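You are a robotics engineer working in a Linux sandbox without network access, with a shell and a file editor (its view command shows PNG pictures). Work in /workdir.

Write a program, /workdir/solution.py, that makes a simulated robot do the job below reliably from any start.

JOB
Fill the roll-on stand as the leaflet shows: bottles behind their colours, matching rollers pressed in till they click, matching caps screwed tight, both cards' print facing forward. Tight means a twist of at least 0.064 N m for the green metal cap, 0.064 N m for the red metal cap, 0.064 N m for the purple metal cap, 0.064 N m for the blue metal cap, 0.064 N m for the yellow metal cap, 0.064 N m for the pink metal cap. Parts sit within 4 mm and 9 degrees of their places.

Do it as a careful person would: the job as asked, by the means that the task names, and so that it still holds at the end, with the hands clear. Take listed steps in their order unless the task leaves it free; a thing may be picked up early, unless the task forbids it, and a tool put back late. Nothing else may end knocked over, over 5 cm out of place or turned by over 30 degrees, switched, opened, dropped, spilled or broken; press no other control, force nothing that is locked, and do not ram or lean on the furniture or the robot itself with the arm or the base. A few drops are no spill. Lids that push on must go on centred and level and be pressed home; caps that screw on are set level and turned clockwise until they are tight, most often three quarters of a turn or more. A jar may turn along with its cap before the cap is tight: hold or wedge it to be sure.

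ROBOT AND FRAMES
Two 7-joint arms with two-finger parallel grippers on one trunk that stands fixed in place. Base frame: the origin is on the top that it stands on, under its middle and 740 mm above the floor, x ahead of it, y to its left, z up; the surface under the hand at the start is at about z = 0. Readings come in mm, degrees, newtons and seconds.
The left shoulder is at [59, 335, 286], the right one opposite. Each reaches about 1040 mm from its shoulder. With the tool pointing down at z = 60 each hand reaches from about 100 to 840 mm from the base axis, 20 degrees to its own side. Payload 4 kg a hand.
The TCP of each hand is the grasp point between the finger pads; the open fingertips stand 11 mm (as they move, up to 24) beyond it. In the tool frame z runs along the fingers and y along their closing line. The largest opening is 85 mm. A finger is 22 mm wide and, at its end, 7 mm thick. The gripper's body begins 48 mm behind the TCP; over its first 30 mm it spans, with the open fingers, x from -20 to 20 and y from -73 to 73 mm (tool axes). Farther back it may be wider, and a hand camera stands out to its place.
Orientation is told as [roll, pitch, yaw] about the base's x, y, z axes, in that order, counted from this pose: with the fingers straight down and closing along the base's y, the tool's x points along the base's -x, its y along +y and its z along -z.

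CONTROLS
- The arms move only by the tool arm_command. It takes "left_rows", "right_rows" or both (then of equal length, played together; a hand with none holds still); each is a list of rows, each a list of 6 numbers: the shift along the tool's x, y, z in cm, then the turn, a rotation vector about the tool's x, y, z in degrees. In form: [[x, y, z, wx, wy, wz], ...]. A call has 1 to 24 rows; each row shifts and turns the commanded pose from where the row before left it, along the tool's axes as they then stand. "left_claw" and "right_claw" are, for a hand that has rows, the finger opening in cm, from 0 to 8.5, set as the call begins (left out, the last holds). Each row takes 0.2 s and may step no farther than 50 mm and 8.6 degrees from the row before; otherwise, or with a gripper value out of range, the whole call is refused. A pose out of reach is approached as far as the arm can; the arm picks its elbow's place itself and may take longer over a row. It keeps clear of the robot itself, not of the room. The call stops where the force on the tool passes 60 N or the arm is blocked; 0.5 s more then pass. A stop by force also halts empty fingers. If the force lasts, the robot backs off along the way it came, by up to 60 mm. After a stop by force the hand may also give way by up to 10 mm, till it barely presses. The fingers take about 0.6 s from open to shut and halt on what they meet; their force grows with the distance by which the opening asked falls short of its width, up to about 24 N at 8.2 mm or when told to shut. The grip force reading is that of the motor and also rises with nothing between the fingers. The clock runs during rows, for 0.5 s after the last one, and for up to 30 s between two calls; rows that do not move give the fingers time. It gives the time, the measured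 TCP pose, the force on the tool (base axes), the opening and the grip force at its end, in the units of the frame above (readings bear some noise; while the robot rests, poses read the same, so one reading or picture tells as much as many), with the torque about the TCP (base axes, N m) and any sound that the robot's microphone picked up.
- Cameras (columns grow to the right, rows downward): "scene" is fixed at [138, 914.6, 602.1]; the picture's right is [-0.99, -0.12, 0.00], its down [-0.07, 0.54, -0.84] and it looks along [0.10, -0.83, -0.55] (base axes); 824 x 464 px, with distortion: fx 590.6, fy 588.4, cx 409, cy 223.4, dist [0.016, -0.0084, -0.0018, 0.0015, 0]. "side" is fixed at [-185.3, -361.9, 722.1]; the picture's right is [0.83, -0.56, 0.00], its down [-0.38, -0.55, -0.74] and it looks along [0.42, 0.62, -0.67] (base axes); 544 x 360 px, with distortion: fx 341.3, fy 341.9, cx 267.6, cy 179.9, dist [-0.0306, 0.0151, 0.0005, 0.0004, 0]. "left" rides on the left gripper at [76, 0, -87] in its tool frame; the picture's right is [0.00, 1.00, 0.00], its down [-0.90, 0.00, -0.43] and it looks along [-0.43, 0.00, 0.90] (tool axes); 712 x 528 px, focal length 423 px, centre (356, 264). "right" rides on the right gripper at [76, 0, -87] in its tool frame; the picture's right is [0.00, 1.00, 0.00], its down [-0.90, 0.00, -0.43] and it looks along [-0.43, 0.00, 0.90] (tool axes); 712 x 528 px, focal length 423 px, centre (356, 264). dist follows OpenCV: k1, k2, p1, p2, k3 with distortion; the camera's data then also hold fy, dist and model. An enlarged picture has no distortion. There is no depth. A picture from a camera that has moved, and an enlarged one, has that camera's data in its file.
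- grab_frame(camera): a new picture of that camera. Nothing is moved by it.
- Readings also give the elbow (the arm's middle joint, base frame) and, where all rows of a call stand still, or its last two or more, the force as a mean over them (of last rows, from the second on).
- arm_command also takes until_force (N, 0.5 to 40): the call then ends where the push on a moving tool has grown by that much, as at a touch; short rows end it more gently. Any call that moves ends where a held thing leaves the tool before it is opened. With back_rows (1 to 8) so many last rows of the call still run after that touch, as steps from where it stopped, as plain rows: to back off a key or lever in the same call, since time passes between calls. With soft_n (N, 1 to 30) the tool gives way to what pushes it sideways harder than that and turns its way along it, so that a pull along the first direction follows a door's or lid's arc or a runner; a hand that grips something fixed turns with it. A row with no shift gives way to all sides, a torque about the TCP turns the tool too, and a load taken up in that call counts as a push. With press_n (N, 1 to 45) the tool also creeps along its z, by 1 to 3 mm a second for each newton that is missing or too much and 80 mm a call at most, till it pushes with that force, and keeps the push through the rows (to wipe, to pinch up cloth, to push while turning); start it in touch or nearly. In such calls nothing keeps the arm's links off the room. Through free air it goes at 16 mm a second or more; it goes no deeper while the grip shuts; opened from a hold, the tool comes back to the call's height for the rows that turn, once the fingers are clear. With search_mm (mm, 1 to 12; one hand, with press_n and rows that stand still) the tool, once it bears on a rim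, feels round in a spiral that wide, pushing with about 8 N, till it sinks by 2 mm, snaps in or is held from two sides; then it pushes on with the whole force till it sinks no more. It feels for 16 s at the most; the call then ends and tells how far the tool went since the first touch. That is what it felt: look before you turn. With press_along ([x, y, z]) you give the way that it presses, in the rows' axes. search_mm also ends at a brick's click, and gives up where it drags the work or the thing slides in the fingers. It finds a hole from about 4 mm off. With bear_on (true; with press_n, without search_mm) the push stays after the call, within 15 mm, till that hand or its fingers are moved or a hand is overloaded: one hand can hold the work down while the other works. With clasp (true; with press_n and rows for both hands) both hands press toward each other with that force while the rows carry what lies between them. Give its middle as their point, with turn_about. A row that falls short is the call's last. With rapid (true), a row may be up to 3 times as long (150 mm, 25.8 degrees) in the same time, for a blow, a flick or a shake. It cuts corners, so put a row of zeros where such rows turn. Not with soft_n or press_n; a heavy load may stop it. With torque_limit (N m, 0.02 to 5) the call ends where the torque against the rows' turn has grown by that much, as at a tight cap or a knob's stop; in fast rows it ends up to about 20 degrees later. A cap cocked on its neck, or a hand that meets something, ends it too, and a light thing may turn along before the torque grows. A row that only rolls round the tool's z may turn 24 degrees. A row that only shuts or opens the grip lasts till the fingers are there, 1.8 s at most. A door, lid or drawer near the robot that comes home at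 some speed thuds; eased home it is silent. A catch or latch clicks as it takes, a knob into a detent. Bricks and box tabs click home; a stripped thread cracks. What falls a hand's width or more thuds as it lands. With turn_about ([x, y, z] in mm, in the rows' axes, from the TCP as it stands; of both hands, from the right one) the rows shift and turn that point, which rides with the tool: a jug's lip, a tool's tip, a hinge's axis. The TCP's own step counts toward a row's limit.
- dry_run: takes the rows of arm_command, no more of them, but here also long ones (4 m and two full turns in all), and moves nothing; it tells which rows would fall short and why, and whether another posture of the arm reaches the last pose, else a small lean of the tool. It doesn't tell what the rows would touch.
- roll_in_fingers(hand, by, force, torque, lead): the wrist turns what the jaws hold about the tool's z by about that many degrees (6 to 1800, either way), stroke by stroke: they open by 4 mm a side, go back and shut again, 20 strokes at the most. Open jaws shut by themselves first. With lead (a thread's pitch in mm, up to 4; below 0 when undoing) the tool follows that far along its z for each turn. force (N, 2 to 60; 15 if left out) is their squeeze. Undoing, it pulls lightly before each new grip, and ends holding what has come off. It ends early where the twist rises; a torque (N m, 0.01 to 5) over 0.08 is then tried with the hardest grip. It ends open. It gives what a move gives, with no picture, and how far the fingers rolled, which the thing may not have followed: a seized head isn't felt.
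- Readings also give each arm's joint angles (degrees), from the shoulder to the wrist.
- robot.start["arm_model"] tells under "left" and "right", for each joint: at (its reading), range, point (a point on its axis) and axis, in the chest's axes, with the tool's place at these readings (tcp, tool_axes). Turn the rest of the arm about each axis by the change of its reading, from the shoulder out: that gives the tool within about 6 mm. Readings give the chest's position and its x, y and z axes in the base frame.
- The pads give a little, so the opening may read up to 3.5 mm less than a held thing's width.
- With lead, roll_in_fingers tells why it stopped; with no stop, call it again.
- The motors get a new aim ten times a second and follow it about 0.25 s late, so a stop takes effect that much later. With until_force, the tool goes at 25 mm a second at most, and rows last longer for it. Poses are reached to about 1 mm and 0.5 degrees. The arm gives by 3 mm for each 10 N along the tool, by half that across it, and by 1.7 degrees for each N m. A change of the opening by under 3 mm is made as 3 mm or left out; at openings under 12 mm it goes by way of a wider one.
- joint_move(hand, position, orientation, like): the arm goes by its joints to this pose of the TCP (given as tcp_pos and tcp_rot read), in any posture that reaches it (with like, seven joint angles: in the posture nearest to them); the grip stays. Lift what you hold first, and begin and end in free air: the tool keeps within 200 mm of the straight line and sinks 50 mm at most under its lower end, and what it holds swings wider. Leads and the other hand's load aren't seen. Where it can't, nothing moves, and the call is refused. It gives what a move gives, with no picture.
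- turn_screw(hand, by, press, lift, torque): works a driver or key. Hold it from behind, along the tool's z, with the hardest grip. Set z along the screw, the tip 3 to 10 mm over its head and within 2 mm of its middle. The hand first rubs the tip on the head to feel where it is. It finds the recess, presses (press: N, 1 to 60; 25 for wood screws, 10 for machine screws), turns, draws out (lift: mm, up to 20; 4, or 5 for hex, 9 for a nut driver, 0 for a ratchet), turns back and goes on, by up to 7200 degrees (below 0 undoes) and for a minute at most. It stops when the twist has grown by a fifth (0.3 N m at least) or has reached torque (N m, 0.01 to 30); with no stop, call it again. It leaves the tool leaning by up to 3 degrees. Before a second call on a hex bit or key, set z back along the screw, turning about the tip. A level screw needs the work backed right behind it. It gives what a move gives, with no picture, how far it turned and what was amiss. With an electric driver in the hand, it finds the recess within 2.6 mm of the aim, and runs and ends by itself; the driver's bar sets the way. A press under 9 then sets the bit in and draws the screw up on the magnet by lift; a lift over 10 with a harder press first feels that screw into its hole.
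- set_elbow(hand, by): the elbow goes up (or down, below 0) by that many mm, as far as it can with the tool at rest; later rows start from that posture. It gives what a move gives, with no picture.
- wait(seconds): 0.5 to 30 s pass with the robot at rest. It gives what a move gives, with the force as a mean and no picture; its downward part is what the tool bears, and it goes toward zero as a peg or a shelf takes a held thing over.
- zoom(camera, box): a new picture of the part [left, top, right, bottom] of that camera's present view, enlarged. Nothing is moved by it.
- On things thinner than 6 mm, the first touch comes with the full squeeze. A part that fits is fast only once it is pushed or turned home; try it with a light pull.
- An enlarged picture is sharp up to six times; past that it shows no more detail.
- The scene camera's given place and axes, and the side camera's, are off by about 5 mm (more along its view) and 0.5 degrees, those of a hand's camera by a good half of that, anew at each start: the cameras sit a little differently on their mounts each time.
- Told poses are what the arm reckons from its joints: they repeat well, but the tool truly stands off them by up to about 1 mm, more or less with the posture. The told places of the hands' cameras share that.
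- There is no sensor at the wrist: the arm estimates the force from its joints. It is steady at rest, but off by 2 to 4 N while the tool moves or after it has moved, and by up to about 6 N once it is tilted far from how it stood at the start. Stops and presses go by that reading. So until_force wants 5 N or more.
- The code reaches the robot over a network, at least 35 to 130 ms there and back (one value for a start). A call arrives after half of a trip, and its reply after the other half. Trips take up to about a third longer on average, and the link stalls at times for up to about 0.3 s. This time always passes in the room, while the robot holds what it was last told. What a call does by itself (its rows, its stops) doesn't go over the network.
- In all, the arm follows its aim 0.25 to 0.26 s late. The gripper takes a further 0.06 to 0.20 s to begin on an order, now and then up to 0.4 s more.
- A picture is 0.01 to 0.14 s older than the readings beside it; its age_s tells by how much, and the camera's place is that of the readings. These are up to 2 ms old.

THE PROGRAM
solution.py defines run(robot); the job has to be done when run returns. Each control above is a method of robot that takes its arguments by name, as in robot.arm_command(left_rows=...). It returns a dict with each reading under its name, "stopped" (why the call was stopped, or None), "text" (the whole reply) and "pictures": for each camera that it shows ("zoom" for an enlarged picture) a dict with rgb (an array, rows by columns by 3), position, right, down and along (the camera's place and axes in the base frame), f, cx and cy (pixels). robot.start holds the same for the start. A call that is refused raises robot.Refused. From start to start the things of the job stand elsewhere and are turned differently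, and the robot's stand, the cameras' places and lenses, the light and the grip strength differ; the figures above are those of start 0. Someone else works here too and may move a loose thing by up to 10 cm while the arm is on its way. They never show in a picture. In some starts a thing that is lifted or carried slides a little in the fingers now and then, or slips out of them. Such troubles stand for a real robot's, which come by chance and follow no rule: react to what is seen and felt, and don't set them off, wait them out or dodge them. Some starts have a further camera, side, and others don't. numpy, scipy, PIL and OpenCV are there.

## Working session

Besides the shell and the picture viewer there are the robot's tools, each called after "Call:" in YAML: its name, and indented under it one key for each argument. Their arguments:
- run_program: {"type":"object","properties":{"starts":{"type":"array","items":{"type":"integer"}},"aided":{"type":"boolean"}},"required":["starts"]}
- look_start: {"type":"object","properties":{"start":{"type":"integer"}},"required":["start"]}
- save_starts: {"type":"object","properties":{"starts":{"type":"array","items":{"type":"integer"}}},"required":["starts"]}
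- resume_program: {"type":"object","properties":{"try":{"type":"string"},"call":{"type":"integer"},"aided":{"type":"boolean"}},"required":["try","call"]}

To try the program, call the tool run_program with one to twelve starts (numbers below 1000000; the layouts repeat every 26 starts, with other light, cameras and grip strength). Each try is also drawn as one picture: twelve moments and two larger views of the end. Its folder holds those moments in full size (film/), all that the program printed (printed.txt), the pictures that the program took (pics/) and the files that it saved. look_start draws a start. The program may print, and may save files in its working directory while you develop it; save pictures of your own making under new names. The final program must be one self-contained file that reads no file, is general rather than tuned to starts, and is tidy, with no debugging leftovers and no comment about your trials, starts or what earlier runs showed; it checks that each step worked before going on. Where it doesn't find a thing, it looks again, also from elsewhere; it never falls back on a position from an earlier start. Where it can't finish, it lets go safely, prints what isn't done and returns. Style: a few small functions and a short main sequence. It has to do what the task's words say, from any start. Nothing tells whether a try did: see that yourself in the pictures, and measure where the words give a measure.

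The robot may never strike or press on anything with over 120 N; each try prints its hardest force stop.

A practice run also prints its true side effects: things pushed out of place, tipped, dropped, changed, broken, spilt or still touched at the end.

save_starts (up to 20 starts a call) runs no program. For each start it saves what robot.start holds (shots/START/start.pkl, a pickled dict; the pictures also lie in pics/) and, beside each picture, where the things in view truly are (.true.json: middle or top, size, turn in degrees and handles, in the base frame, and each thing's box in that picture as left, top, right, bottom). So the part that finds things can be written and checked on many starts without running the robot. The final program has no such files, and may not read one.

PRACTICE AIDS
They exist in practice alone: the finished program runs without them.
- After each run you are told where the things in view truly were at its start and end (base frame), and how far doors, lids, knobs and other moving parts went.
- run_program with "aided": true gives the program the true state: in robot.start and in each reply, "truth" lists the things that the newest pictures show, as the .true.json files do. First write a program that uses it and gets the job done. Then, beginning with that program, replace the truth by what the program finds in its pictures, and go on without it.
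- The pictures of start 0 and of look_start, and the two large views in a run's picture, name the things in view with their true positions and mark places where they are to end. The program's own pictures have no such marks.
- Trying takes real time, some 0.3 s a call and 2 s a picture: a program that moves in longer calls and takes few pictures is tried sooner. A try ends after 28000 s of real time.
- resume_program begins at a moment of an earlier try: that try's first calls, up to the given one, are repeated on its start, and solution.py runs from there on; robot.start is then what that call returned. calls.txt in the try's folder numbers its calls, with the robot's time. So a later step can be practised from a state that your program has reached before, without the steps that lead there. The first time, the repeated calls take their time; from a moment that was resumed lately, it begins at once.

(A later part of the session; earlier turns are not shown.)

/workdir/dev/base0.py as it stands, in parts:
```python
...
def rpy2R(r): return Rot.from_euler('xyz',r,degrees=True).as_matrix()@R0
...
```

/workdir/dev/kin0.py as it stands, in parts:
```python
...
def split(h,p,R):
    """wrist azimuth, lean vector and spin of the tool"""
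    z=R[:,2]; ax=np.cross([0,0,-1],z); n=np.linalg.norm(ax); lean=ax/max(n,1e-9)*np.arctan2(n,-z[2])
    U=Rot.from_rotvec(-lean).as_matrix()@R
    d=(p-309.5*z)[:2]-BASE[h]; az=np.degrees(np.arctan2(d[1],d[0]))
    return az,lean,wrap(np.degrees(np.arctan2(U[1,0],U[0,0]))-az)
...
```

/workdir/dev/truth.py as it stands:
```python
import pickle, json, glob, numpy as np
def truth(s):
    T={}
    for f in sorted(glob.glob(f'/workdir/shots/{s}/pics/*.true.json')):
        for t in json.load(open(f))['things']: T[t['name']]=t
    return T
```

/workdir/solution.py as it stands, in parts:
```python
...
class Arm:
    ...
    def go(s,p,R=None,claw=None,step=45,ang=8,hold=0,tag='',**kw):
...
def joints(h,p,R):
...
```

View /workdir/dev/v.png

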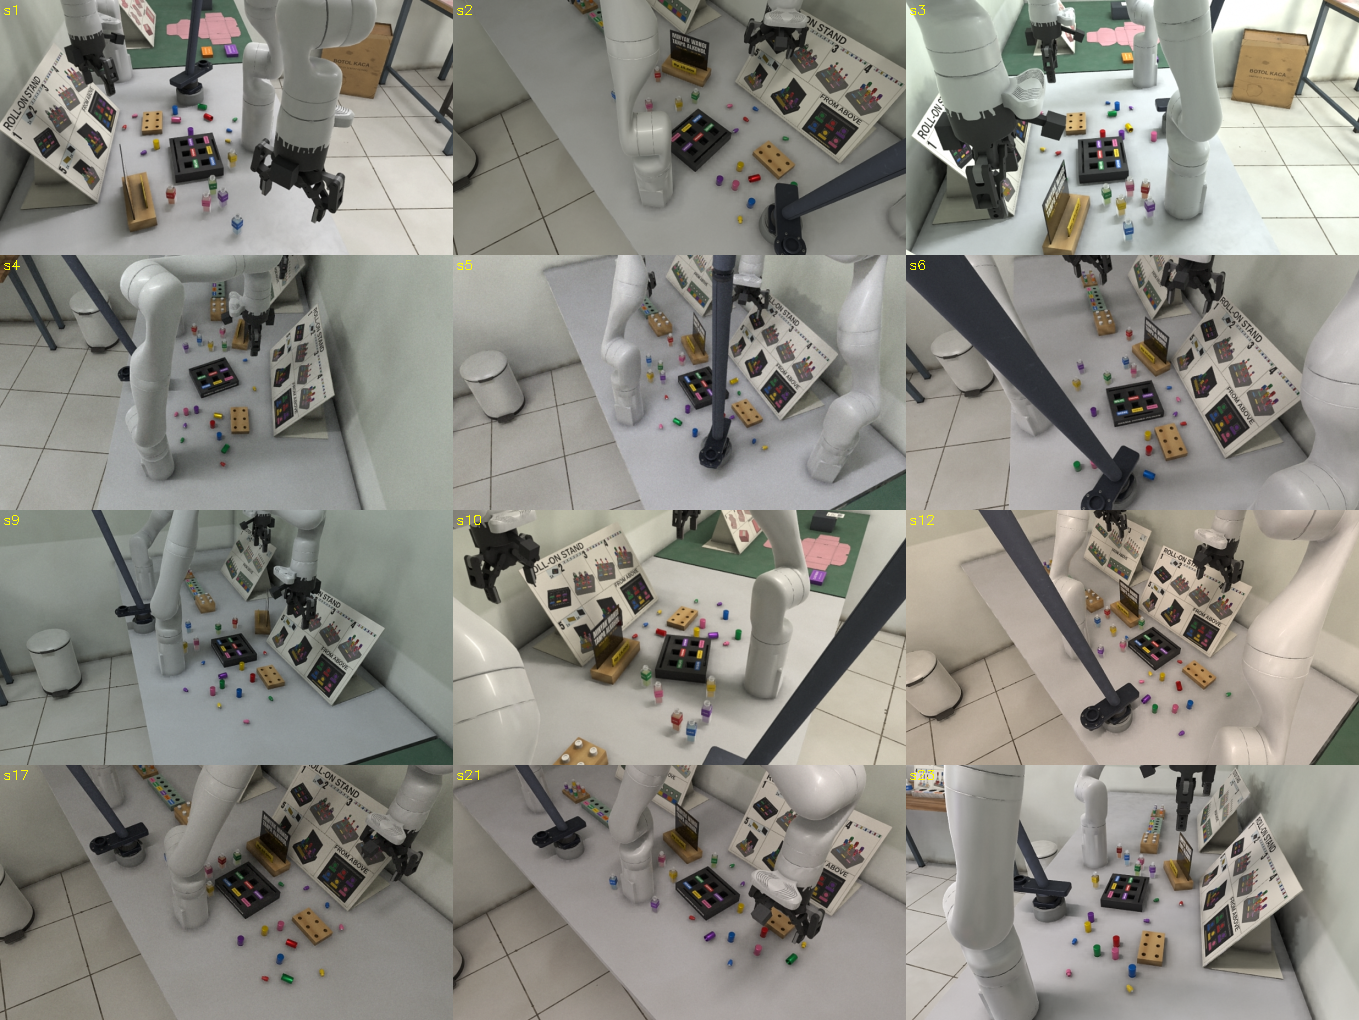

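```bash
mkdir -p /workdir/src; cd /workdir; cat > /tmp/t.py <<'E'
import sys,pickle,itertools; sys.path.insert(0,'dev')
import numpy as np
from truth import truth
np.set_printoptions(precision=0,suppress=True,linewidth=200)
for s in range(26):
    T=truth(s); S=pickle.load(open(f'shots/{s}/start.pkl','rb'))
    st=T['roll-on stand']; P={k:np.array(v['centre'][:2]) for k,v in T.items() if 'card' not in k and 'stand' not in k}
    d=min((np.linalg.norm(P[a]-P[b]),a[:12],b[:12]) for a,b in itertools.combinations(P,2))
    h=T.get('header card') or T.get('price card')
    print(s,len(T),'stand',st['centre'][:2],st['yaw'],'card',h['centre'][:2],h['yaw'],'L',np.array(S['left_tcp_pos']),round(S['left_tcp_rot'][2]),'R',np.array(S['right_tcp_pos']),round(S['right_tcp_rot'][2]),'J3',S['left_joint angles'][2],S['right_joint angles'][2],'min',round(d[0]),'side' in S['pictures'])
E
python3 /tmp/t.py; python3 - <<'E'
import pickle
S=pickle.load(open('/workdir/shots/0/start.pkl','rb'))
print({k:(v if k!='rgb' else v.shape) for k,v in S['pictures']['scene'].items()}); print(S['text'][-400:])
E
```

```text
0 16 stand [299.0, 186.0] -85.0 card [414.0, 400.0] -95.0 L [373. 509. 348.] 0 R [376.  25. 348.] 0 J3 25.5 0.6 min 57 True
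1 16 stand [237.0, 235.0] -130.0 card [465.0, 220.0] -124.0 L [423. 622. 273.] 0 R [373.  44. 254.] 0 J3 25.7 -0.7 min 44 True
2 16 stand [236.0, 235.0] 143.0 card [533.0, 294.0] -110.0 L [430. 556. 333.] 0 R [371.  66. 260.] 0 J3 28.1 1.0 min 54 True
3 16 stand [255.0, 142.0] -89.0 card [362.0, 366.0] -105.0 L [398. 555. 330.] 0 R [375.  28. 248.] 0 J3 28.7 -1.1 min 41 True
4 16 stand [238.0, 46.0] 23.0 card [384.0, 284.0] -104.0 L [523. 426. 248.] 0 R [368. -77. 336.] 0 J3 37.0 -15.9 min 57 True
5 16 stand [262.0, 121.0] -136.0 card [477.0, 206.0] -143.0 L [452. 452. 253.] 0 R [375.  24. 305.] 0 J3 51.2 0.2 min 40 True
6 16 stand [265.0, 99.0] -46.0 card [498.0, 141.0] -118.0 L [422. 342. 318.] 0 R [376.   9. 354.] 0 J3 75.7 2.5 min 42 True
7 16 stand [229.0, 176.0] -90.0 card [426.0, 363.0] -115.0 L [430. 486. 320.] 0 R [453.  79. 301.] 0 J3 55.5 4.3 min 42 True
8 16 stand [269.0, 192.0] -47.0 card [492.0, 191.0] -132.0 L [476. 468. 322.] 0 R [376.  -3. 253.] 0 J3 49.1 -1.7 min 45 True
9 16 stand [311.0, -308.0] -89.0 card [524.0, -153.0] -112.0 L [544.  -7. 318.] 0 R [ 412. -590.  297.] 0 J3 -8.1 20.8 min 43 True
10 16 stand [282.0, -322.0] -71.0 card [464.0, -224.0] -84.0 L [541. -48. 306.] 0 R [ 425. -613.  265.] 0 J3 -15.2 15.9 min 44 True
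11 16 stand [264.0, 241.0] -138.0 card [530.0, 240.0] -145.0 L [372. 514. 341.] 0 R [374.  35. 254.] 0 J3 25.9 1.6 min 45 True
12 16 stand [293.0, 142.0] -90.0 card [355.0, 377.0] -93.0 L [455. 599. 285.] 0 R [376.  12. 355.] 0 J3 21.9 3.3 min 48 True
13 16 stand [255.0, 247.0] -113.0 card [537.0, 251.0] -109.0 L [379. 448. 333.] 0 R [376.  29. 273.] 0 J3 22.7 0.1 min 43 True
14 16 stand [242.0, 116.0] -80.0 card [385.0, 306.0] -94.0 L [512. 477. 302.] 0 R [375. -35. 286.] 0 J3 52.4 -7.8 min 48 True
15 16 stand [256.0, 233.0] -160.0 card [562.0, 242.0] -143.0 L [467. 498. 291.] 0 R [376.  21. 295.] 0 J3 38.2 0.2 min 47 True
16 16 stand [254.0, 198.0] -127.0 card [528.0, 259.0] -110.0 L [431. 586. 271.] 0 R [370.  67. 327.] 0 J3 22.3 0.3 min 41 True
17 16 stand [249.0, -342.0] -87.0 card [409.0, -261.0] -90.0 L [542. -43. 316.] 0 R [ 454. -600.  246.] 0 J3 3.6 20.6 min 54 True
18 16 stand [316.0, 95.0] -90.0 card [438.0, 306.0] -91.0 L [389. 379. 329.] 0 R [376. -16. 341.] 0 J3 95.8 0.8 min 64 True
19 16 stand [280.0, 141.0] -152.0 card [531.0, 140.0] -129.0 L [454. 443. 275.] 0 R [376.  18. 354.] 0 J3 47.8 1.2 min 40 True
20 16 stand [253.0, 239.0] -60.0 card [536.0, 277.0] -162.0 L [461. 503. 332.] 0 R [375.  26. 352.] 0 J3 37.1 2.2 min 51 True
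21 16 stand [211.0, -487.0] -97.0 card [327.0, -267.0] -99.0 L [543. -19. 328.] 0 R [  65. -802.  289.] 0 J3 -8.6 13.5 min 64 True
22 16 stand [201.0, 133.0] 6.0 card [369.0, 389.0] -105.0 L [411. 424. 342.] 0 R [376.  -1. 309.] 0 J3 50.5 -3.1 min 45 True
23 16 stand [220.0, 131.0] -92.0 card [404.0, 277.0] -72.0 L [446. 311. 325.] 0 R [376. -22. 348.] 0 J3 -83.3 0.8 min 50 True
24 16 stand [275.0, 152.0] -92.0 card [441.0, 237.0] -90.0 L [441. 618. 251.] 0 R [375.  25. 350.] 0 J3 16.6 1.5 min 43 True
25 16 stand [252.0, 186.0] -102.0 card [440.0, 396.0] -86.0 L [424. 622. 252.] 0 R [373.  43. 250.] 0 J3 23.4 -0.2 min 41 True
{'position': array([138. , 914.6, 602.1]), 'right': array([-0.9924, -0.1228,  0.    ]), 'down': array([-0.0671,  0.5427, -0.8372]), 'along': array([ 0.1028, -0.8309, -0.5469]), 'f': 590.6, 'cx': 409.0, 'cy': 223.4, 'fy': 588.4, 'dist': array([ 0.016 , -0.0084, -0.0018,  0.0015,  0.    ]), 'model': 'radial', 'age_s': 0.044, 'rgb': (464, 824, 3)}
, 342.9, 704.1]
right_tcp_pos: [375.9, 25.0, 348.0]
right_tcp_rot: [0.0, -0.1, -0.2]
right_contact_force: [0.0, 0.0, 0.0]
right_moment: [0.0, 0.0, 0.0]
right_opening: 85.1
right_gripper_force: 0.0
right_joint angles: [48.6, 22.5, 0.6, 70.7, -0.2, 86.8, 131.8]
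right_elbow: [170.0, -212.9, 675.0]
chest position: [0.0, 0.1, 285.8]
chest axes: [[1.0, -0.0004, 0.0], [0.0004, 1.0, 0.0], [0.0, 0.0, 1.0]]
```

```bash
cd /workdir; python3 - <<'E'
import pickle,numpy as np,sys
sys.path.insert(0,'dev')
from base0 import rpy2R
np.set_printoptions(precision=3,suppress=True,linewidth=200)
for s in [0,1,2,3,9,17,26,47,52,100021]:
    S=pickle.load(open(f'shots/{s}/start.pkl','rb'))
    o=[]
    for h in ('left','right'):
        p=S['pictures'][h]; R=rpy2R(S[h+'_tcp_rot']); o+= [R.T@(p['position']-S[h+'_tcp_pos']),R.T@p['along'],round(p['f'],1),p['cx'],p['rgb'].shape[:2],'dist' in p]
    print(s,*o,S['pictures']['scene']['rgb'].shape, list(S['pictures']))
print(S['arm_model']['left'] if not isinstance(S['arm_model']['left'],dict) else {k:(v if k!='joints' else v[:2]) for k,v in S['arm_model']['left'].items()})
E
```

```text
0 [ 77.2    -0.049 -86.7  ] [-0.43   0.001  0.903] 422.8 356.0 (528, 712) False [ 76.549  -0.068 -86.534] [-0.429  0.002  0.903] 422.8 356.0 (528, 712) False (464, 824, 3) ['scene', 'right', 'left', 'side']
1 [ 76.802   0.866 -86.5  ] [-0.43  -0.     0.903] 422.8 356.0 (528, 712) False [ 76.05   -0.052 -86.433] [-0.43   0.     0.903] 422.8 356.0 (528, 712) False (464, 824, 3) ['scene', 'right', 'left', 'side']
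2 [ 75.4    -0.702 -86.598] [-0.431  0.002  0.902] 422.8 356.0 (528, 712) False [ 76.4  -0.1 -86.3] [-0.431  0.001  0.902] 422.8 356.0 (528, 712) False (464, 824, 3) ['scene', 'right', 'left', 'side']
3 [ 77.449   0.6   -86.735] [-0.431  0.001  0.902] 422.8 356.0 (528, 712) False [ 76.3   0.1 -86.2] [-0.431  0.     0.902] 422.8 356.0 (528, 712) False (464, 824, 3) ['scene', 'right', 'left', 'side']
9 [ 77.1   1.  -86.7] [-0.429  0.001  0.903] 422.8 356.0 (528, 712) False [ 76.3   0.1 -86.7] [-0.43   0.001  0.903] 422.8 356.0 (528, 712) False (464, 824, 3) ['scene', 'right', 'left', 'side']
17 [ 75.5   0.5 -86.6] [-0.429 -0.     0.903] 422.8 356.0 (528, 712) False [ 76.3    -0.333 -86.3  ] [-0.429  0.     0.903] 422.8 356.0 (528, 712) False (464, 824, 3) ['scene', 'right', 'left', 'side']
26 [ 77.1   0.8 -86.6] [-0.43   0.     0.903] 422.8 356.0 (528, 712) False [ 76.3  -0.1 -86.3] [-0.43   0.002  0.903] 422.8 356.0 (528, 712) False (464, 824, 3) ['scene', 'right', 'left', 'side']
47 [ 75.8  -0.8 -86.3] [-0.429  0.001  0.903] 422.8 356.0 (528, 712) False [ 76.349  -0.3   -86.733] [-0.429  0.002  0.903] 422.8 356.0 (528, 712) False (464, 824, 3) ['scene', 'right', 'left', 'side']
52 [ 77.1   0.4 -86.9] [-0.43  -0.     0.903] 422.8 356.0 (528, 712) False [ 76.501   0.366 -86.8  ] [-0.431  0.     0.902] 422.8 356.0 (528, 712) False (464, 824, 3) ['scene', 'right', 'left', 'side']
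100021 [ 77.    0.4 -85.8] [-0.433  0.     0.901] 422.8 356.0 (528, 712) False [ 75.949  -0.049 -86.433] [-0.432  0.001  0.902] 422.8 356.0 (528, 712) False (464, 824, 3) ['scene', 'right', 'left', 'side']
{'at': [-20.31, 28.34, 25.06, 72.04, -11.74, 82.06, -135.68], 'range': [[-175.0, 175.0], [-126.0, 126.0], [-175.0, 175.0], [2.0, 145.0], [-175.0, 175.0], [-117.0, 117.0], [-175.0, 175.0]], 'point': [[60.0, 330.0, -128.3], [58.1, 335.0, 0.0], [149.6, 375.7, 185.2], [247.4, 405.7, 369.1], [399.4, 545.4, 339.1], [474.6, 618.5, 324.5], [474.8, 618.4, 157.1]], 'axis': [[0.0, 0.0, -1.0], [-0.3471, 0.9378, 0.0], [0.4451, 0.1647, 0.8802], [-0.664, 0.7202, 0.201], [0.7087, 0.6919, -0.1377], [-0.6986, 0.7155, -0.0006], [0.0007, -0.0001, -1.0]], 'slides': [False, False, False, False, False, False, False], 'tcp': [474.9, 618.4, 15.0], 'tool_axes': [[-1.0, 0.0001, -0.0007], [0.0001, 1.0, -0.0001], [0.0007, -0.0001, -1.0]]}
```

```bash
cd /workdir; python3 - <<'E'
import pickle,numpy as np
from scipy.spatial.transform import Rotation as Rot
np.set_printoptions(precision=2,suppress=True,linewidth=200)
D=pickle.load(open('runs/007_start0/cal.pkl','rb'))
for h,p,P,R,q in D:
    A=np.c_[p['right'],p['down'],p['along']]
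    print(h,R.T@(p['position']-P),Rot.from_matrix(R.T@A).as_rotvec(degrees=True),p['position']-P-R@[76.3,0,-86.5],q, p.get('age_s'))
E
```

```text
right [ 76.38   0.07 -86.43] [-20.08 -19.93  88.37] [-0.12  0.04 -0.03] [ 52.1  62.2 -19.9  19.3   1.1 117.4 135.1] 0.045
right [ 76.49  -0.03 -86.36] [-19.94 -19.94  88.39] [-0.17  0.07 -0.14] [67.7 37.8 -7.  64.3  5.1 77.1 74.7] 0.031
right [ 76.46   0.06 -86.8 ] [-19.9  -19.98  88.38] [0.05 0.01 0.34] [ 55.   18.8  -0.8 100.4 -19.7  39.6  46.4] 0.037
right [ 76.28  -0.18 -86.16] [-19.94 -20.04  88.37] [-0.14  0.1  -0.35] [ 70.4  45.9  18.   49.1 -11.8  84.8  -8. ] 0.023
right [ 76.41  -0.26 -86.37] [-19.93 -20.06  88.43] [-0.09  0.3  -0.03] [134.5  18.2  67.3 128.    4.1   6.4 -28.9] 0.043
right [ 76.24   0.05 -86.47] [-19.98 -20.13  88.36] [-0.06 -0.04 -0.04] [ 77.7  43.7  41.   59.7 -25.9  83.4 -44.3] 0.052
right [ 76.15  -0.01 -86.62] [-19.98 -20.09  88.38] [-0.19  0.01  0.04] [113.3  39.6  56.5  81.6  -8.5  62.5 -65.1] 0.049
right [ 76.05  -0.07 -86.67] [-20.07 -19.96  88.32] [0.03 0.26 0.17] [  96.1   40.2   65.    80.4  -35.4   80.5 -112.8] 0.034
right [ 76.02   0.07 -86.35] [-20.09 -20.07  88.33] [-0.1   0.19 -0.24] [  78.6   61.2   41.2   23.2  -19.9  117.4 -139.3] 0.034
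right [ 76.34  -0.18 -86.37] [-20.06 -20.07  88.38] [ 0.13  0.14 -0.12] [ 76.4  40.8  25.7  81.3 -19.6  58.9 -78. ] 0.027
right [ 76.39  -0.37 -86.53] [-19.91 -19.99  88.38] [-0.27  0.26  0.04] [64.7 41.3  2.7 76.7 -2.6 58.2 -2.6] 0.022
right [ 75.96  -0.01 -86.74] [-19.94 -20.03  88.41] [-0.19 -0.3   0.22] [ 62.6  57.2   3.    5.8  -3.3 113.   -3.6] 0.045
right [ 76.29  -0.63 -86.86] [-19.92 -19.99  88.31] [-0.56  0.29  0.36] [ 62.5  58.4   2.9   3.5  -3.3 114.5  -3.7] 0.054
left [ 75.41   0.01 -86.45] [-19.96 -20.03  88.41] [-0.83 -0.31 -0.06] [ 11.3   6.7 -12.  112.3   2.   60.8 -44.1] 0.052
left [ 75.92  -0.81 -86.71] [-19.91 -20.02  88.34] [-0.81 -0.43  0.02] [  62.3   16.4   13.2  104.4   12.9   79.5 -143.5] 0.034
left [ 76.    -0.93 -86.47] [-19.92 -19.93  88.34] [-0.93 -0.29 -0.03] [  42.6   -3.7   22.9  122.8    2.    61.  -110.6] 0.052
left [ 76.16  -0.84 -86.42] [-19.88 -19.92  88.36] [-0.59 -0.61 -0.13] [  53.    22.8   21.1   96.     0.    87.1 -161.4] 0.048
left [ 76.79  -0.67 -86.8 ] [-19.95 -19.94  88.38] [-0.82 -0.06  0.31] [  50.6   -8.7   21.7  126.6    4.    62.  -161. ] 0.055
left [ 77.18   0.49 -86.46] [-20.06 -19.93  88.4 ] [-0.87 -0.52 -0.03] [ 65.5   1.1  23.  118.3  -0.9  60.5  77.7] 0.05
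left [ 77.08   0.63 -86.25] [-20.1  -20.01  88.34] [-0.95 -0.39  0.11] [ 22.3   8.1  25.7 116.1 -26.   73.4 134.8] 0.043
left [ 76.85  -0.2  -86.04] [-20.   -19.92  88.35] [-0.71 -0.2  -0.05] [ 20.8  32.9   7.7  84.9 -12.   97.4 169.1] 0.029
left [ 77.06  -0.35 -86.57] [-20.02 -19.94  88.38] [-0.76 -0.35  0.07] [ 36.7  10.    5.  132.1  -1.8  38.6 149.7] 0.039
left [ 76.59   0.9  -86.79] [-20.05 -19.99  88.36] [-0.83 -0.49  0.24] [63.  18.1 17.4 90.1 -0.1 80.6 33.7] 0.024
```

```bash
cd /workdir; cat > src/a_base.py <<'E'
"""Fills the roll-on stand: bottles, rollers, caps, then the two cards.

Lengths are in mm and angles in degrees. A pose is a 4x4 matrix in the base frame. A hand's pose
has the tool's axes and its origin at the fingertips. A part's pose has its origin at the part's
middle and its z along the axis that ends up pointing up.
"""
from itertools import combinations, product

import cv2
import numpy as np
from numpy.linalg import inv, norm
from scipy.optimize import least_squares

# ---------------------------------------------------------------- geometry

UP = np.array([0.0, 0.0, 1.0])
DOWN = np.diag([-1.0, 1.0, -1.0, 1.0])


def shift(x=0.0, y=0.0, z=0.0):
    pose = np.eye(4)
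    pose[:3, 3] = x, y, z
    return pose


def turn(x=0.0, y=0.0, z=0.0):
    """The turn with this rotation vector."""
    pose = np.eye(4)
    pose[:3, :3] = cv2.Rodrigues(np.radians([x, y, z]))[0]
    return pose


def place(x, y, z, yaw=0.0, pitch=0.0):
    return shift(x, y, z) @ turn(z=yaw) @ turn(y=pitch)


def rotation_vector(pose):
    return np.degrees(cv2.Rodrigues(pose[:3, :3])[0].ravel())


def apply(pose, points):
    return np.asarray(points) @ pose[:3, :3].T + pose[:3, 3]


def wrap(angle):
    return (angle + 180) % 360 - 180


def bearing(vector):
    return np.degrees(np.arctan2(vector[1], vector[0]))


def heading(angle):
    return np.array([np.cos(np.radians(angle)), np.sin(np.radians(angle)), 0.0])


def grid(*axes):
    return np.array(list(product(*axes)), float)


def balls(centres, radius):
    return np.c_[centres, np.broadcast_to(radius, len(centres))]


def revolved(*rings):
    """Points on rings (radius, z) about the z axis."""
    return np.array([radius * heading(a) + z * UP for radius, z in rings for a in range(0, 360, 15)])


E
cat > src/b_things.py <<'E'
# ---------------------------------------------------------------- the things of the job

HUES = {"green": (141, 22), "red": (0, 10), "purple": (274, 22), "blue": (218, 20),
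        "yellow": (49, 8), "pink": (335, 12), "wood": (30, 10)}
COLOURS = ("green", "red", "purple", "blue", "yellow", "pink")

# The stand's frame lies on the table under its middle, y toward its back.
STAND_TOP = 32.0
POCKETS = dict(zip(COLOURS, grid((26, -22), (-48, 0, 48))[:, ::-1]))
LABELS = np.array([grid((x - 17, x + 17), (y - 27, y - 15), (STAND_TOP,)) for x, y in POCKETS.values()])

E
cat > src/c_vision.py <<'E'
# ---------------------------------------------------------------- pictures

DIRECTIONS = np.array([heading(a)[:2] for a in range(0, 360, 15)])


class Camera:
    """What is learnt about a camera: its colour cast and how far it sits off its told place."""

    def __init__(self, name, picture):
        self.name, self.f, self.size = name, picture["f"], np.array(picture["rgb"].shape[1::-1])
        pixels = picture["rgb"][::4, ::4].reshape(-1, 3).astype(float)
        top = pixels.max(1)
        grey = pixels[(np.ptp(pixels, axis=1) < 0.2 * top) & (top > 50) & (top < 245)]
        self.gains = np.median(grey.mean(1, keepdims=True) / grey, 0).astype(np.float32)
        self.offset = np.eye(4)


class View:
    """One picture, kept as the outlines of its coloured patches."""

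    def __init__(self, camera, picture, slip=0.0):
        self.camera, self.f = camera, picture["f"]
        self.centre, self.size = np.array([picture["cx"], picture["cy"]]), np.array(picture["rgb"].shape[1::-1])
        u, _, vt = np.linalg.svd(np.c_[picture["right"], picture["down"], picture["along"]])
        self.told = shift(*(picture["position"] - slip))
        self.told[:3, :3] = u @ vt
        smooth = cv2.GaussianBlur(picture["rgb"].astype(np.float32), (0, 0), 0.7)
        hue, saturation, value = cv2.split(cv2.cvtColor(smooth * camera.gains, cv2.COLOR_RGB2HSV))
        self.patches = {}
        for colour, (middle, width) in HUES.items():
            mask = (np.abs(wrap(hue - middle)) < width) & (saturation > 0.3) & (saturation * value > 18)
            found = cv2.findContours(mask.astype(np.uint8), cv2.RETR_EXTERNAL, cv2.CHAIN_APPROX_NONE)[0]
            self.patches[colour] = [c[:, 0] + 0.5 for c in found if cv2.contourArea(c) >= 4]

    @property
    def pose(self):
        return self.told @ self.camera.offset

    def project(self, points):
        pose = self.pose
        local = (points - pose[:3, 3]) @ pose[:3, :3]
        return local[..., :2] / np.maximum(local[..., 2:], 1.0) * self.f + self.centre

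    def lift(self, pixels, height):
        """Where the rays through these pixels come down to a height."""
        pose = self.pose
        rays = np.c_[(pixels - self.centre) / self.f, np.ones(len(pixels))] @ pose[:3, :3].T
        return pose[:3, 3] + rays * ((height - pose[2, 3]) / np.minimum(rays[:, 2], -0.02))[:, None]

    def spots(self, colour, height):
        """Middle and area of each patch of a colour, taken to lie level at a height."""
        spots = []
        for patch in self.patches[colour]:
            hull = cv2.convexHull(self.lift(patch, height)[:, :2].astype(np.float32))
            m = cv2.moments(hull)
            if m["m00"] > 0:
                spots.append((m["m10"] / m["m00"], m["m01"] / m["m00"], m["m00"]))
        return np.reshape(spots, (-1, 3))

    def extents(self, pieces):
        """How far each convex piece (a set of points) reaches in each direction of the picture."""
        return (self.project(pieces) @ DIRECTIONS.T).max(1)

    def scale(self, pieces):
        """Pixels per mm at the pieces."""
        return self.f / max((pieces.mean((0, 1)) - self.told[:3, 3]) @ self.told[:3, 2], 1.0)

    def measure(self, pieces, colours, slack):
        """The extents of the colours within slack of the pieces; NaN where they run on beyond."""
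        seen = np.full((len(pieces), len(DIRECTIONS)), np.nan)
        limits = self.extents(pieces) + slack * self.scale(pieces) + 3
        for i, colour in enumerate(colours):
            pixels = np.vstack(self.patches[colour] + [np.zeros((0, 2))])
            reach = pixels @ DIRECTIONS.T
            near = (reach <= limits[i]).all(1)
            if near.sum() >= 6:
                pixels, reach = pixels[near], reach[near]
                cut = (reach > limits[i] - 1.5).any(1) | (pixels < 2).any(1) | (pixels > self.size - 2).any(1)
                seen[i] = np.where(cut[reach.argmax(0)], np.nan, reach.max(0) + 0.5)
        return seen


def fit(shape, colours, guess, spread, views, slacks=(8, 3, 1.5)):
    """Fits shape(x, view), one convex piece per colour, to the outlines in the views.

    Returns x and, for each view, the share of the shape's outline that the picture bears out.
    """
    guess = x = np.array(guess, float)

    def misfits(x, seen, tolerance):
        pieces = [shape(x, view) for view in views]
        return np.array([(view.extents(p) - s) / (tolerance * view.scale(p) + 0.7)
                         for view, p, s in zip(views, pieces, seen)])

    def costs(x, seen, tolerance):
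        off = np.nan_to_num(misfits(x, seen, tolerance)).ravel()
        return np.r_[np.sign(off) * np.sqrt(np.log1p(off ** 2)), (x - guess) / spread]

    for slack in slacks:
        seen = [view.measure(shape(x, view), colours, slack) for view in views]
        x = least_squares(costs, x, args=(seen, slack / 5), method="lm", xtol=1e-4, ftol=1e-4).x
    seen = [view.measure(shape(x, view), colours, 3) for view in views]
    return x, (np.abs(np.nan_to_num(misfits(x, seen, 0.8), nan=9)) < 1).mean((1, 2))


def match_pattern(view, marks, height, area, tolerance):
    """Level poses (x, y, yaw) that lay the six coloured marks on patches, with the count of hits."""
    spots = [view.spots(colour, height) for colour in COLOURS]
    spots = [s[(s[:, 2] > 0.3 * area) & (s[:, 2] < 2.2 * area), :2] for s in spots]
    for i, j in combinations(range(6), 2):
        for a, b in product(spots[i], spots[j]):
            if abs(norm(a - b) - norm(marks[i] - marks[j])) < tolerance:
                yaw = bearing(b - a) - bearing(marks[j] - marks[i])
                turned = marks @ turn(z=yaw)[:2, :2].T
                origin = (a + b - turned[i] - turned[j]) / 2
                gaps = [norm(s - m - origin, axis=1).min(initial=99) for s, m in zip(spots, turned)]
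                yield np.sum(np.maximum(1 - (np.array(gaps) / tolerance) ** 2, 0)), [*origin, yaw]


def stand_shape(x, view):
    return apply(place(x[0], x[1], 0, x[2]), LABELS)


def find_stand(views):
    """The stand's x, y and yaw from the view that shows its labels best, or None."""
    found = [m for view in views for m in match_pattern(view, LABELS.mean(1)[:, :2], STAND_TOP, 408, 6)]
    hits, pose = max(found, key=lambda m: m[0], default=(0, None))
    return pose if hits > 3.3 else None


E
cat > /tmp/t.py <<'E'
import sys,pickle,time; sys.path.insert(0,'dev')
from truth import truth
exec(open('src/a_base.py').read()+open('src/b_things.py').read()+open('src/c_vision.py').read())
for s in list(range(26))+[26,47,52,100021]:
    T=truth(s); S=pickle.load(open(f'shots/{s}/start.pkl','rb')); st=T['roll-on stand']; o=[]
    for n,p in S['pictures'].items():
        v=View(Camera(n,p),p); M=sorted(match_pattern(v,LABELS.mean(1)[:,:2],32,408,6),key=lambda m:-m[0])
        ok=[m for m in M if norm(np.array(m[1][:2])-st['centre'][:2])<25]; bad=[m for m in M if norm(np.array(m[1][:2])-st['centre'][:2])>=25]
        o.append(f"{n[:2]} {ok[0][0] if ok else 0:.1f}/{bad[0][0] if bad else 0:.1f}")
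    print(s,*o)
E
python3 /tmp/t.py
```

```text
0 sc 5.9/2.0 ri 5.8/2.0 le 1.9/2.0 si 5.0/1.8
1 sc 4.7/2.0 ri 0.0/2.8 le 0.0/1.9 si 3.0/1.9
2 sc 5.8/2.0 ri 2.0/2.8 le 0.0/0.0 si 4.0/2.0
3 sc 4.8/2.0 ri 0.0/2.7 le 0.0/1.8 si 6.0/1.8
4 sc 5.7/1.9 ri 2.4/2.0 le 0.0/1.9 si 5.0/2.0
5 sc 5.8/2.0 ri 2.7/2.0 le 0.0/0.0 si 5.0/1.9
6 sc 5.9/2.0 ri 3.0/2.0 le 0.0/0.0 si 5.0/2.0
7 sc 5.9/2.0 ri 0.0/2.0 le 0.0/0.0 si 5.0/2.0
8 sc 5.2/2.0 ri 2.4/2.6 le 0.0/0.0 si 6.0/2.0
9 sc 5.0/2.0 ri 0.0/2.0 le 0.0/0.0 si 5.0/2.0
10 sc 5.0/2.0 ri 0.0/2.0 le 0.0/0.0 si 5.0/2.0
11 sc 5.9/2.0 ri 0.0/2.8 le 2.9/1.7 si 5.0/2.0
12 sc 5.7/2.0 ri 5.2/2.0 le 0.0/2.0 si 5.0/2.0
13 sc 6.0/1.9 ri 0.0/2.5 le 0.0/0.0 si 4.0/2.0
14 sc 5.0/2.0 ri 0.0/2.0 le 0.0/0.0 si 4.9/1.9
15 sc 5.9/2.0 ri 1.6/2.3 le 0.0/0.0 si 4.0/2.0
16 sc 5.5/2.0 ri 0.0/2.0 le 0.0/1.9 si 5.0/2.0
17 sc 5.9/2.0 ri 0.0/2.0 le 0.0/0.0 si 5.0/2.0
18 sc 5.9/2.0 ri 5.9/2.0 le 2.9/2.0 si 5.0/2.0
19 sc 5.4/2.0 ri 3.0/2.0 le 0.0/0.0 si 4.6/2.0
20 sc 6.0/2.0 ri 1.8/2.0 le 0.0/1.7 si 3.8/2.0
21 sc 6.0/2.0 ri 3.0/2.0 le 0.0/0.0 si 4.9/2.0
22 sc 6.0/2.0 ri 0.0/2.0 le 0.0/2.0 si 4.9/2.0
23 sc 5.6/2.0 ri 0.0/2.0 le 0.0/1.6 si 4.0/2.0
24 sc 6.0/2.0 ri 3.0/2.0 le 0.0/1.5 si 5.0/2.0
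25 sc 6.0/2.0 ri 0.0/2.4 le 0.0/0.0 si 6.0/2.0
26 sc 6.0/2.0 ri 5.8/2.0 le 0.0/2.0 si 4.0/1.8
47 sc 4.8/2.0 ri 6.0/2.0 le 0.0/0.0 si 4.9/2.0
52 sc 5.6/2.0 ri 4.2/2.0 le 0.0/1.9 si 5.0/2.0
100021 sc 6.0/2.0 ri 0.0/2.4 le 0.0/0.0 si 5.0/2.0
```

```bash
cd /workdir; cat > src/d_arm.py <<'E'
# ---------------------------------------------------------------- one arm

TO_TCP = shift(z=-24)
MOUNT = shift(76.3, 0, -110.5) @ turn(y=-25.5) @ turn(z=90)
UPPER_ARM, FOREARM, HAND = 421.0, 314.5, 333.5
STILL = [0.0] * 6


def hand_boxes(opening):
    """The gripper as boxes (low corner, high corner) in the hand's frame, mirrored in y."""
    y = opening / 2
    return np.array([[(-11, y, -38), (11, y + 6.5, 0)], [(-7, y, -44), (7, y + 13, -6.5)],
                     [(-20, 0, -72), (20, y + 28, -44)], [(-20, 0, -110), (20, 75, -65)],
                     [(-53, 0, -146), (101, 18, -110)], [(35, 0, -194), (81, 42, -162)]], float)


def links(shoulder, elbow, hand):
    """Balls along the upper arm, the forearm and the wrist."""
    wrist, palm = apply(hand, [(0, 0, -HAND), (0, 0, -140)])
    lines = [(shoulder + 0.35 * (elbow - shoulder), elbow, 7), (elbow, wrist, 8), (wrist, palm, 7)]
    return balls(np.vstack([np.linspace(*line) for line in lines]), [48] * 15 + [42] * 7)


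class Arm:
    """Moves one arm and its camera, and keeps track of the pose that it was last sent to."""

    def __init__(self, robot, side):
        self.robot, self.side, self.sign = robot, side, 1 if side == "left" else -1
        self.shoulder = np.array([60.0, 330.0 * self.sign, 286.0])
        self.read(robot.start)
        self.aim, self.claw = self.pose, self.opening
        picture = robot.start["pictures"][side]
        self.camera = Camera(side, picture)
        self.slip = picture["position"] - (self.pose @ MOUNT)[:3, 3]

    def read(self, reply):
        roll, pitch, yaw = reply[f"{self.side}_tcp_rot"]
        self.pose = place(*reply[f"{self.side}_tcp_pos"], yaw, pitch) @ turn(x=roll) @ DOWN @ inv(TO_TCP)
        self.push = reply[f"{self.side}_contact_force"][2]
        self.opening = reply[f"{self.side}_opening"]
        self.joints = reply[f"{self.side}_joint angles"]
        self.elbow = np.array(reply[f"{self.side}_elbow"], float)
        self.text = reply["text"]

    def elbow_for(self, hand):
        """The elbow's highest place for a pose of the hand, or None if that is out of reach."""
        line = apply(hand, (0, 0, -HAND)) - self.shoulder
        span = norm(line)
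        if not 252 < span < 725 or norm(line[:2]) < 150:
            return None
        along, line = (UPPER_ARM ** 2 - FOREARM ** 2 + span ** 2) / (2 * span), line / span
        across = UP - line * line[2]
        elbow = along * line + np.sqrt(UPPER_ARM ** 2 - along ** 2) * across / norm(across)
        bend = (span * line - elbow) @ hand[:3, 2] / FOREARM
        return self.shoulder + elbow if bend > np.cos(np.radians(111)) else None

    def body(self):
        """Balls over the moving parts of the arm as it stands."""
        hand = apply(self.pose, [(0, 0, -20), (0, 0, -80), (80, 0, -125), (58, 0, -178)])
        return np.vstack([links(self.shoulder, self.elbow, self.pose), balls(hand, [45, 80, 32, 50])])

    def posture(self, hand=None):
        """The wrist's bearing and radius, the tips' height, the tool's lean (2) and its spin."""
        pose = self.aim if hand is None else hand
        wrist, axis = apply(pose, (0, 0, -HAND)) - self.shoulder, np.cross(-UP, pose[:3, 2])
        lean = axis / max(norm(axis), 1e-9) * np.degrees(np.arctan2(norm(axis), -pose[2, 2]))
        spin = wrap(bearing((turn(*-lean) @ pose)[:3, 0]) - bearing(wrist))
        if hand is None:
            spin += 360 * round((-self.sign * self.joints[6] - spin) / 360)
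        return np.array([bearing(wrist), norm(wrist[:2]), pose[2, 3], lean[0], lean[1], spin])

    def hand_at(self, around, radius, height, lean_x, lean_y, spin):
        """The pose for a posture, with the radius brought within reach."""
        hand = turn(lean_x, lean_y) @ turn(z=around + spin + 180) @ DOWN
        rise = height - HAND * hand[2, 2] - self.shoulder[2]
        radius = np.clip(radius, *np.sqrt(np.maximum(np.array([254, 723]) ** 2 - rise ** 2, 160 ** 2)))
        hand[:3, 3] = self.shoulder + radius * heading(around) + HAND * hand[:3, 2]
        hand[2, 3] = height
        return hand

    def effort(self, a, b):
        """About how many rows lie between two postures."""
        d = b - a
        way = norm([np.radians(d[0]) * (a[1] + b[1]) / 2, d[1], d[2]]) + 5 * norm(d[3:5])
        return max(way / 42, norm([d[3], d[4], d[0] + d[5]]) / 8.2)

    def glide(self, a, b):
        """Poses from one posture to another, the wrist going straight where its column lets it."""
        poses, arc = [], min(abs(b[0] - a[0]) / 180, 0.95)
        for t in np.linspace(0, 1, int(self.effort(a, b)) + 2)[1:]:
            now = a + (b - a) * t
            now[1] = np.sinc(arc) / ((1 - t) * np.sinc(arc * (1 - t)) / a[1] + t * np.sinc(arc * t) / b[1])
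            poses.append(self.hand_at(*now))
        return poses

    def rows(self, path, longest=48.0, widest=8.5):
        rows, last = [], self.aim @ TO_TCP
        for pose in path:
            step, last = inv(last) @ pose @ TO_TCP, pose @ TO_TCP
            move, spin = step[:3, 3], rotation_vector(step)
            only_rolls = norm(move) + norm(spin[:2]) < 1e-4
            count = int(max(norm(move) / longest, norm(spin) / (max(widest, 21) if only_rolls else widest))) + 1
            for _ in range(count):
                rows.append(np.round([*(move / count / 10), *(spin / count)], 5).tolist())
                move = move @ turn(*spin / count)[:3, :3]
        return rows

    def can_follow(self, path):
        corners = path[::-1][::len(path) // 24 + 1][::-1]
        reply = self.robot.dry_run(**{f"{self.side}_rows": self.rows(corners, 4000, 180)})
        return "fall short" not in reply["text"]

    def play(self, path, claw=None, rest=0, **options):
        """Goes through the poses; False if the arm was stopped on the way."""
        rows = self.rows(path) + [STILL] * rest
        if claw is not None:
            self.claw, options[f"{self.side}_claw"] = claw, claw / 10
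        for first in range(0, len(rows), 24):
            reply = self.robot.arm_command(**{f"{self.side}_rows": rows[first:first + 24]}, **options)
            self.read(reply)
            if reply["stopped"] or "out of reach" in self.text:
                self.aim = self.pose
                return False
        self.aim = path[-1]
        return True

    def move(self, path, claw=None):
        """Goes through free air, and learns from where the hand ends how far its aim is off."""
        arrived = self.play(path, claw, rest=1)
        error = inv(self.aim) @ self.pose
        self.aim = self.aim @ shift(*0.6 * error[:3, 3]) @ turn(*0.6 * rotation_vector(error))
        return arrived

    def settle(self, hand):
        for _ in range(3):
            if norm((self.pose - hand)[:2, 3]) < 0.6 and abs((self.pose - hand)[2, 3]) < 1.0:
                break
            self.move([hand])

    def raise_elbow(self):
        best = self.elbow_for(self.pose)
        if best is not None and norm(best - self.elbow) > 80:
            self.read(self.robot.set_elbow(hand=self.side, by=300))

    def picture(self, points=None, margin=0.0):
        """A view from the hand's camera: all of it, or enlarged around the points."""
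        if points is None:
            picture = self.robot.grab_frame(camera=self.side)["pictures"][self.side]
        else:
            local = apply(inv(self.pose @ MOUNT), np.reshape(points, (-1, 3)))
            size, pixels = self.camera.size, local[:, :2] / local[:, 2:] * self.camera.f
            span = np.ptp(pixels, axis=0) + 2 * margin * self.camera.f / local[:, 2].mean()
            half = size / 2 * np.clip((span / size).max(), 1 / 6, 1)
            middle = np.clip((pixels.min(0) + pixels.max(0) + size) / 2, half, size - half)
            box = np.rint([*(middle - half), *(middle + half)]).astype(int).tolist()
            picture = self.robot.zoom(camera=self.side, box=box)["pictures"]["zoom"]
        self.slip = 0.85 * self.slip + 0.15 * (picture["position"] - (self.pose @ MOUNT)[:3, 3])
        return View(self.camera, picture, self.slip)


E
cat > src/e_cell.py <<'E'
# ---------------------------------------------------------------- both arms among the obstacles

NO_BALLS = np.zeros((0, 4))
ROBOT = np.vstack([balls(grid((60,), (-330, 330), range(10, 330, 20)), 50),
                   balls(grid((0,), (0,), (15, 45, 70)), 48),
                   balls(grid(range(-90, 71, 20), (0,), (90,)), 32),
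                   balls(np.linspace((0, 0, 100), (-200, 0, 750), 20), 32)])


def gap(some, others):
    distances = norm(some[:, None, :3] - others[:, :3], axis=2) - some[:, 3:] - others[:, 3]
    return distances.min(initial=999.0)


class Cell:
    """Plans and makes the moves of both arms among what is known to be in the way."""

    def __init__(self, robot):
        self.arms = [Arm(robot, "right"), Arm(robot, "left")]
        self.obstacles = {"robot": ROBOT}
        self.floor = 0.0

    def solids(self, *left_out):
        return np.vstack([b for name, b in self.obstacles.items() if name not in left_out])

    def clearance(self, arm, hand, opening, solids, load=NO_BALLS):
        """How far the arm stays from the solids at a pose; load is balls in the hand's frame."""
        elbow, boxes = arm.elbow_for(hand), hand_boxes(opening)
        middles, halves = boxes.mean(1), (boxes[:, 1] - boxes[:, 0]) / 2
        lowest = hand[2, 3] + middles @ np.r_[hand[2, 0], -abs(hand[2, 1]), hand[2, 2]] - halves @ abs(hand[2, :3])
        if elbow is None or lowest[2:].min() < self.floor + 6:
            return -999.0
        local = apply(inv(hand), solids[:, :3])
        near = norm(local + (0, 0, 90), axis=1) - solids[:, 3] < 290
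        local, radii = local[near], solids[near, 3]
        mirrored = np.c_[local[:, 0], abs(local[:, 1]), local[:, 2]]
        outside = norm(np.maximum(abs(mirrored[:, None] - middles) - halves, 0), axis=2).min(1) - radii
        chain = links(arm.shoulder, elbow, hand)
        tall = solids[solids[:, 2] + solids[:, 3] > chain[:, 2].min() - 70]
        return min(outside.min(initial=999.0), gap(chain, tall), gap(load, balls(local, radii)))

    def route(self, arm, goal, opening, load=NO_BALLS, extra=NO_BALLS, start=None):
        """The lowest clear way to a pose, as a list of poses, or None."""
        solids, end = np.vstack([self.solids(), extra]), arm.posture(goal)
        first = arm.posture(start)
        ends = [self.clearance(arm, p, opening, solids, load) for p in (arm.hand_at(*first), goal)]
        for height, reach in product((0, 120, 190, 260, 330, 400), (999, 520, 300)):
            vias = [np.r_[p[0], min(p[1], reach), max(p[2], height), p[3:]] for p in (first, end)]
            stops = [first] + [v for v, p in zip(vias, (first, end)) if norm(v - p) > 1] + [end]
            path = [pose for a, b in zip(stops, stops[1:]) for pose in arm.glide(a, b)][:-1] + [goal]
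            needs = [min(14, *ends) - 1 if i < 3 else max(min(14, *ends) - 1, 1) for i in range(len(path))]
            if all(self.clearance(arm, p, opening, solids, load) >= n for p, n in zip(path, needs)):
                return path
        return None

    def make_way(self, arm, path):
        """Takes the other arm away from where this one is to go."""
        other = self.arms[1 - self.arms.index(arm)]
        swept = np.vstack([np.vstack([links(arm.shoulder, arm.elbow_for(p), p), balls([apply(p, (0, 0, -90))], 105)])
                           for p in path[::-2] if arm.elbow_for(p) is not None])
        room, now = gap(other.body(), swept), other.posture()
        if room > 30 or self.floor > 0:
            return
        options = []
        for around, radius in product(range(-30, 151, 20), (250, 450)):
            posture = np.array([around * other.sign, radius, 340, 0, 0, np.clip(now[5], -120, 120)])
            hand = other.hand_at(*posture)
            body = np.vstack([links(other.shoulder, other.elbow_for(hand), hand), balls([apply(hand, (0, 0, -90))], 105)])
            options.append((min(gap(body, swept), 150) - other.effort(now, posture) - radius / 20, gap(body, swept), hand))
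        for _, gained, hand in sorted(options, key=lambda option: -option[0])[:8]:
            way = self.route(other, hand, other.claw, extra=arm.body()) if gained > room + 10 else None
            if way and other.can_follow(way):
                self.follow(other, way)
                return

    def follow(self, arm, path, claw=None):
        """Goes along a path, and lifts the elbow again whenever the tool's spin has drawn it aside."""
        begin = 0
        for i, pose in enumerate(path, 1):
            if i == len(path) or (abs(wrap(arm.posture(pose)[5] - arm.posture()[5])) > 110 and i < len(path) - 3):
                if not arm.move(path[begin:i], claw):
                    return False
                begin = i
                arm.raise_elbow()
        return True

    def travel(self, arm, goal, claw=None, load=NO_BALLS, then=()):
        """Goes to a pose, if the arm can get there and go on through the poses in then."""
        path = self.route(arm, goal, arm.claw if claw is None else claw, load)
        if path is None:
            return False
        self.make_way(arm, path + list(then))
        return arm.can_follow(path + list(then)) and self.follow(arm, path, claw)

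    def in_sight(self, eye, target, solids):
        solids = solids[(solids[:, 3] < 200) & (norm(solids[:, :3] - target, axis=1) > 22)]
        line = eye - target
        along = np.clip((solids[:, :3] - target) @ line / (line @ line), 0, 1)
        return (norm(solids[:, :3] - target - along[:, None] * line, axis=1) - solids[:, 3]).min() > 7

    def viewpoints(self, arm, points, distance, slant, side):
        """Poses from which the arm's camera takes in the points, each with its cost."""
        target, now = points.mean(0), arm.posture()
        for around, askew, tilt, steeper in product(range(0, 360, 30), (0, -50, 50), (0, -22, 22), (0, -10, 14)):
            hand = place(0, 0, 0, around + 180 + askew, tilt) @ DOWN
            eye = target + distance * place(0, 0, 0, around, slant + steeper)[:3, 2]
            hand[:3, 3] = eye - hand[:3, :3] @ MOUNT[:3, 3]
            local = apply(inv(hand @ MOUNT), points)
            u, v = (local[:, :2] / local[:, 2:]).T
            if abs(u).max() < 0.76 and -0.56 < v.min() and v.max() < 0.13 and arm.elbow_for(hand) is not None:
                posture = arm.posture(hand)
                cost = arm.effort(now, posture) + abs(askew) / 12 + abs(tilt) / 4 + abs(steeper) / 3
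                if abs(posture[5]) < 145:
                    yield cost + (0 if side is None else abs(wrap(around - side)) / 3), arm, hand

    def face(self, points, distance, arms=None, slant=28, side=None, load=NO_BALLS, through=()):
        """Brings a camera to where it sees the points from about that far; gives its arm, or None."""
        points, solids = np.reshape(points, (-1, 3)), self.solids()
        for farther in (1, 1.4, 2):
            options = [o for arm in arms or self.arms for o in self.viewpoints(arm, points, distance * farther, slant, side)]
            tries = 0
            for _, arm, hand in sorted(options, key=lambda option: option[0]):
                if (tries < 6 and self.in_sight((hand @ MOUNT)[:3, 3], points.mean(0), self.solids(*through))
                        and self.clearance(arm, hand, arm.claw, solids, load) > 14):
                    tries += 1
                    if self.travel(arm, hand, load=load):
                        return arm
        return None


E
cat > dev/hooks.py <<'E'


import time as _t, pickle as _pk
np.set_printoptions(precision=1, suppress=True, linewidth=200)
class _Spy:
    def __init__(s, robot): s.r=robot; s.start=robot.start; s.t=0; s.log=open('log.txt','w'); s.truth={}
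    def __getattr__(s, name):
        def call(**k):
            t=_t.time(); r=getattr(s.r,name)(**k); s.t=r.get('time',s.t)
            side=k.get('hand') or ('left' if 'left_rows' in k else 'right')
            extra=[l[:260] for l in r['text'].split('\n') if not l.startswith(('left_','right_','chest','time','left joints','right joints'))]
            if name in('zoom','grab_frame'): line=f"{k}"
            elif name=='dry_run': line=side[0]+' '+r['text'][:200]
            else: line=f"{side[0]} n{len(k.get(side+'_rows',[]))} p{np.array(r[side+'_tcp_pos'])} r{np.array(r[side+'_tcp_rot']).round()} F{r[side+'_contact_force'][2]} w{r[side+'_opening']} J{np.array(r[side+'_joint angles']).round()} { {a:b for a,b in k.items() if 'rows' not in a} or ''} {extra or ''}"
            s.log.write(f"[{s.t:.1f}] {name[:5]} {line}\n"); s.log.flush()
            for x in r.get('truth') or []: s.truth[x['name']]=x
            return r
        return call
_run=run
def run(robot):
    global SPY
    SPY=_Spy(robot); t=_t.time(); c=_t.process_time()
    try: _run(SPY)
    finally: print('real',round(_t.time()-t),'cpu',round(_t.process_time()-c))
def note(*a):
    SPY.log.write('   # '+' '.join(map(str,a))+'\n'); SPY.log.flush()
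E
cat > dev/s1.py <<'E'
def run(robot):
    cell=Cell(robot); cell.floor=315
    views=[View(Camera(n,p),p) for n,p in robot.start['pictures'].items()]
    st=find_stand(views)
    for arm in cell.arms:
        arm.move([shift(z=max(345-arm.pose[2,3],0))@arm.pose]); arm.raise_elbow()
    arm=cell.arms[0]; b=bearing(np.r_[st[:2],0]-arm.shoulder)
    for s in (135,45,-45,-135):
        if cell.face(stand_shape(st,None),470,[arm],slant=18,side=b+s):
            arm.picture(); arm.picture(stand_shape(st,None),15)
E
cat src/a_base.py src/b_things.py src/c_vision.py src/d_arm.py src/e_cell.py dev/s1.py dev/hooks.py > solution.py; python3 - <<'E'
exec(open('/workdir/solution.py').read())
print(MOUNT)
E
```

```text
[[   0.    -0.9   -0.4   76.3]
 [   1.     0.     0.     0. ]
 [   0.    -0.4    0.9 -110.5]
 [   0.     0.     0.     1. ]]
```

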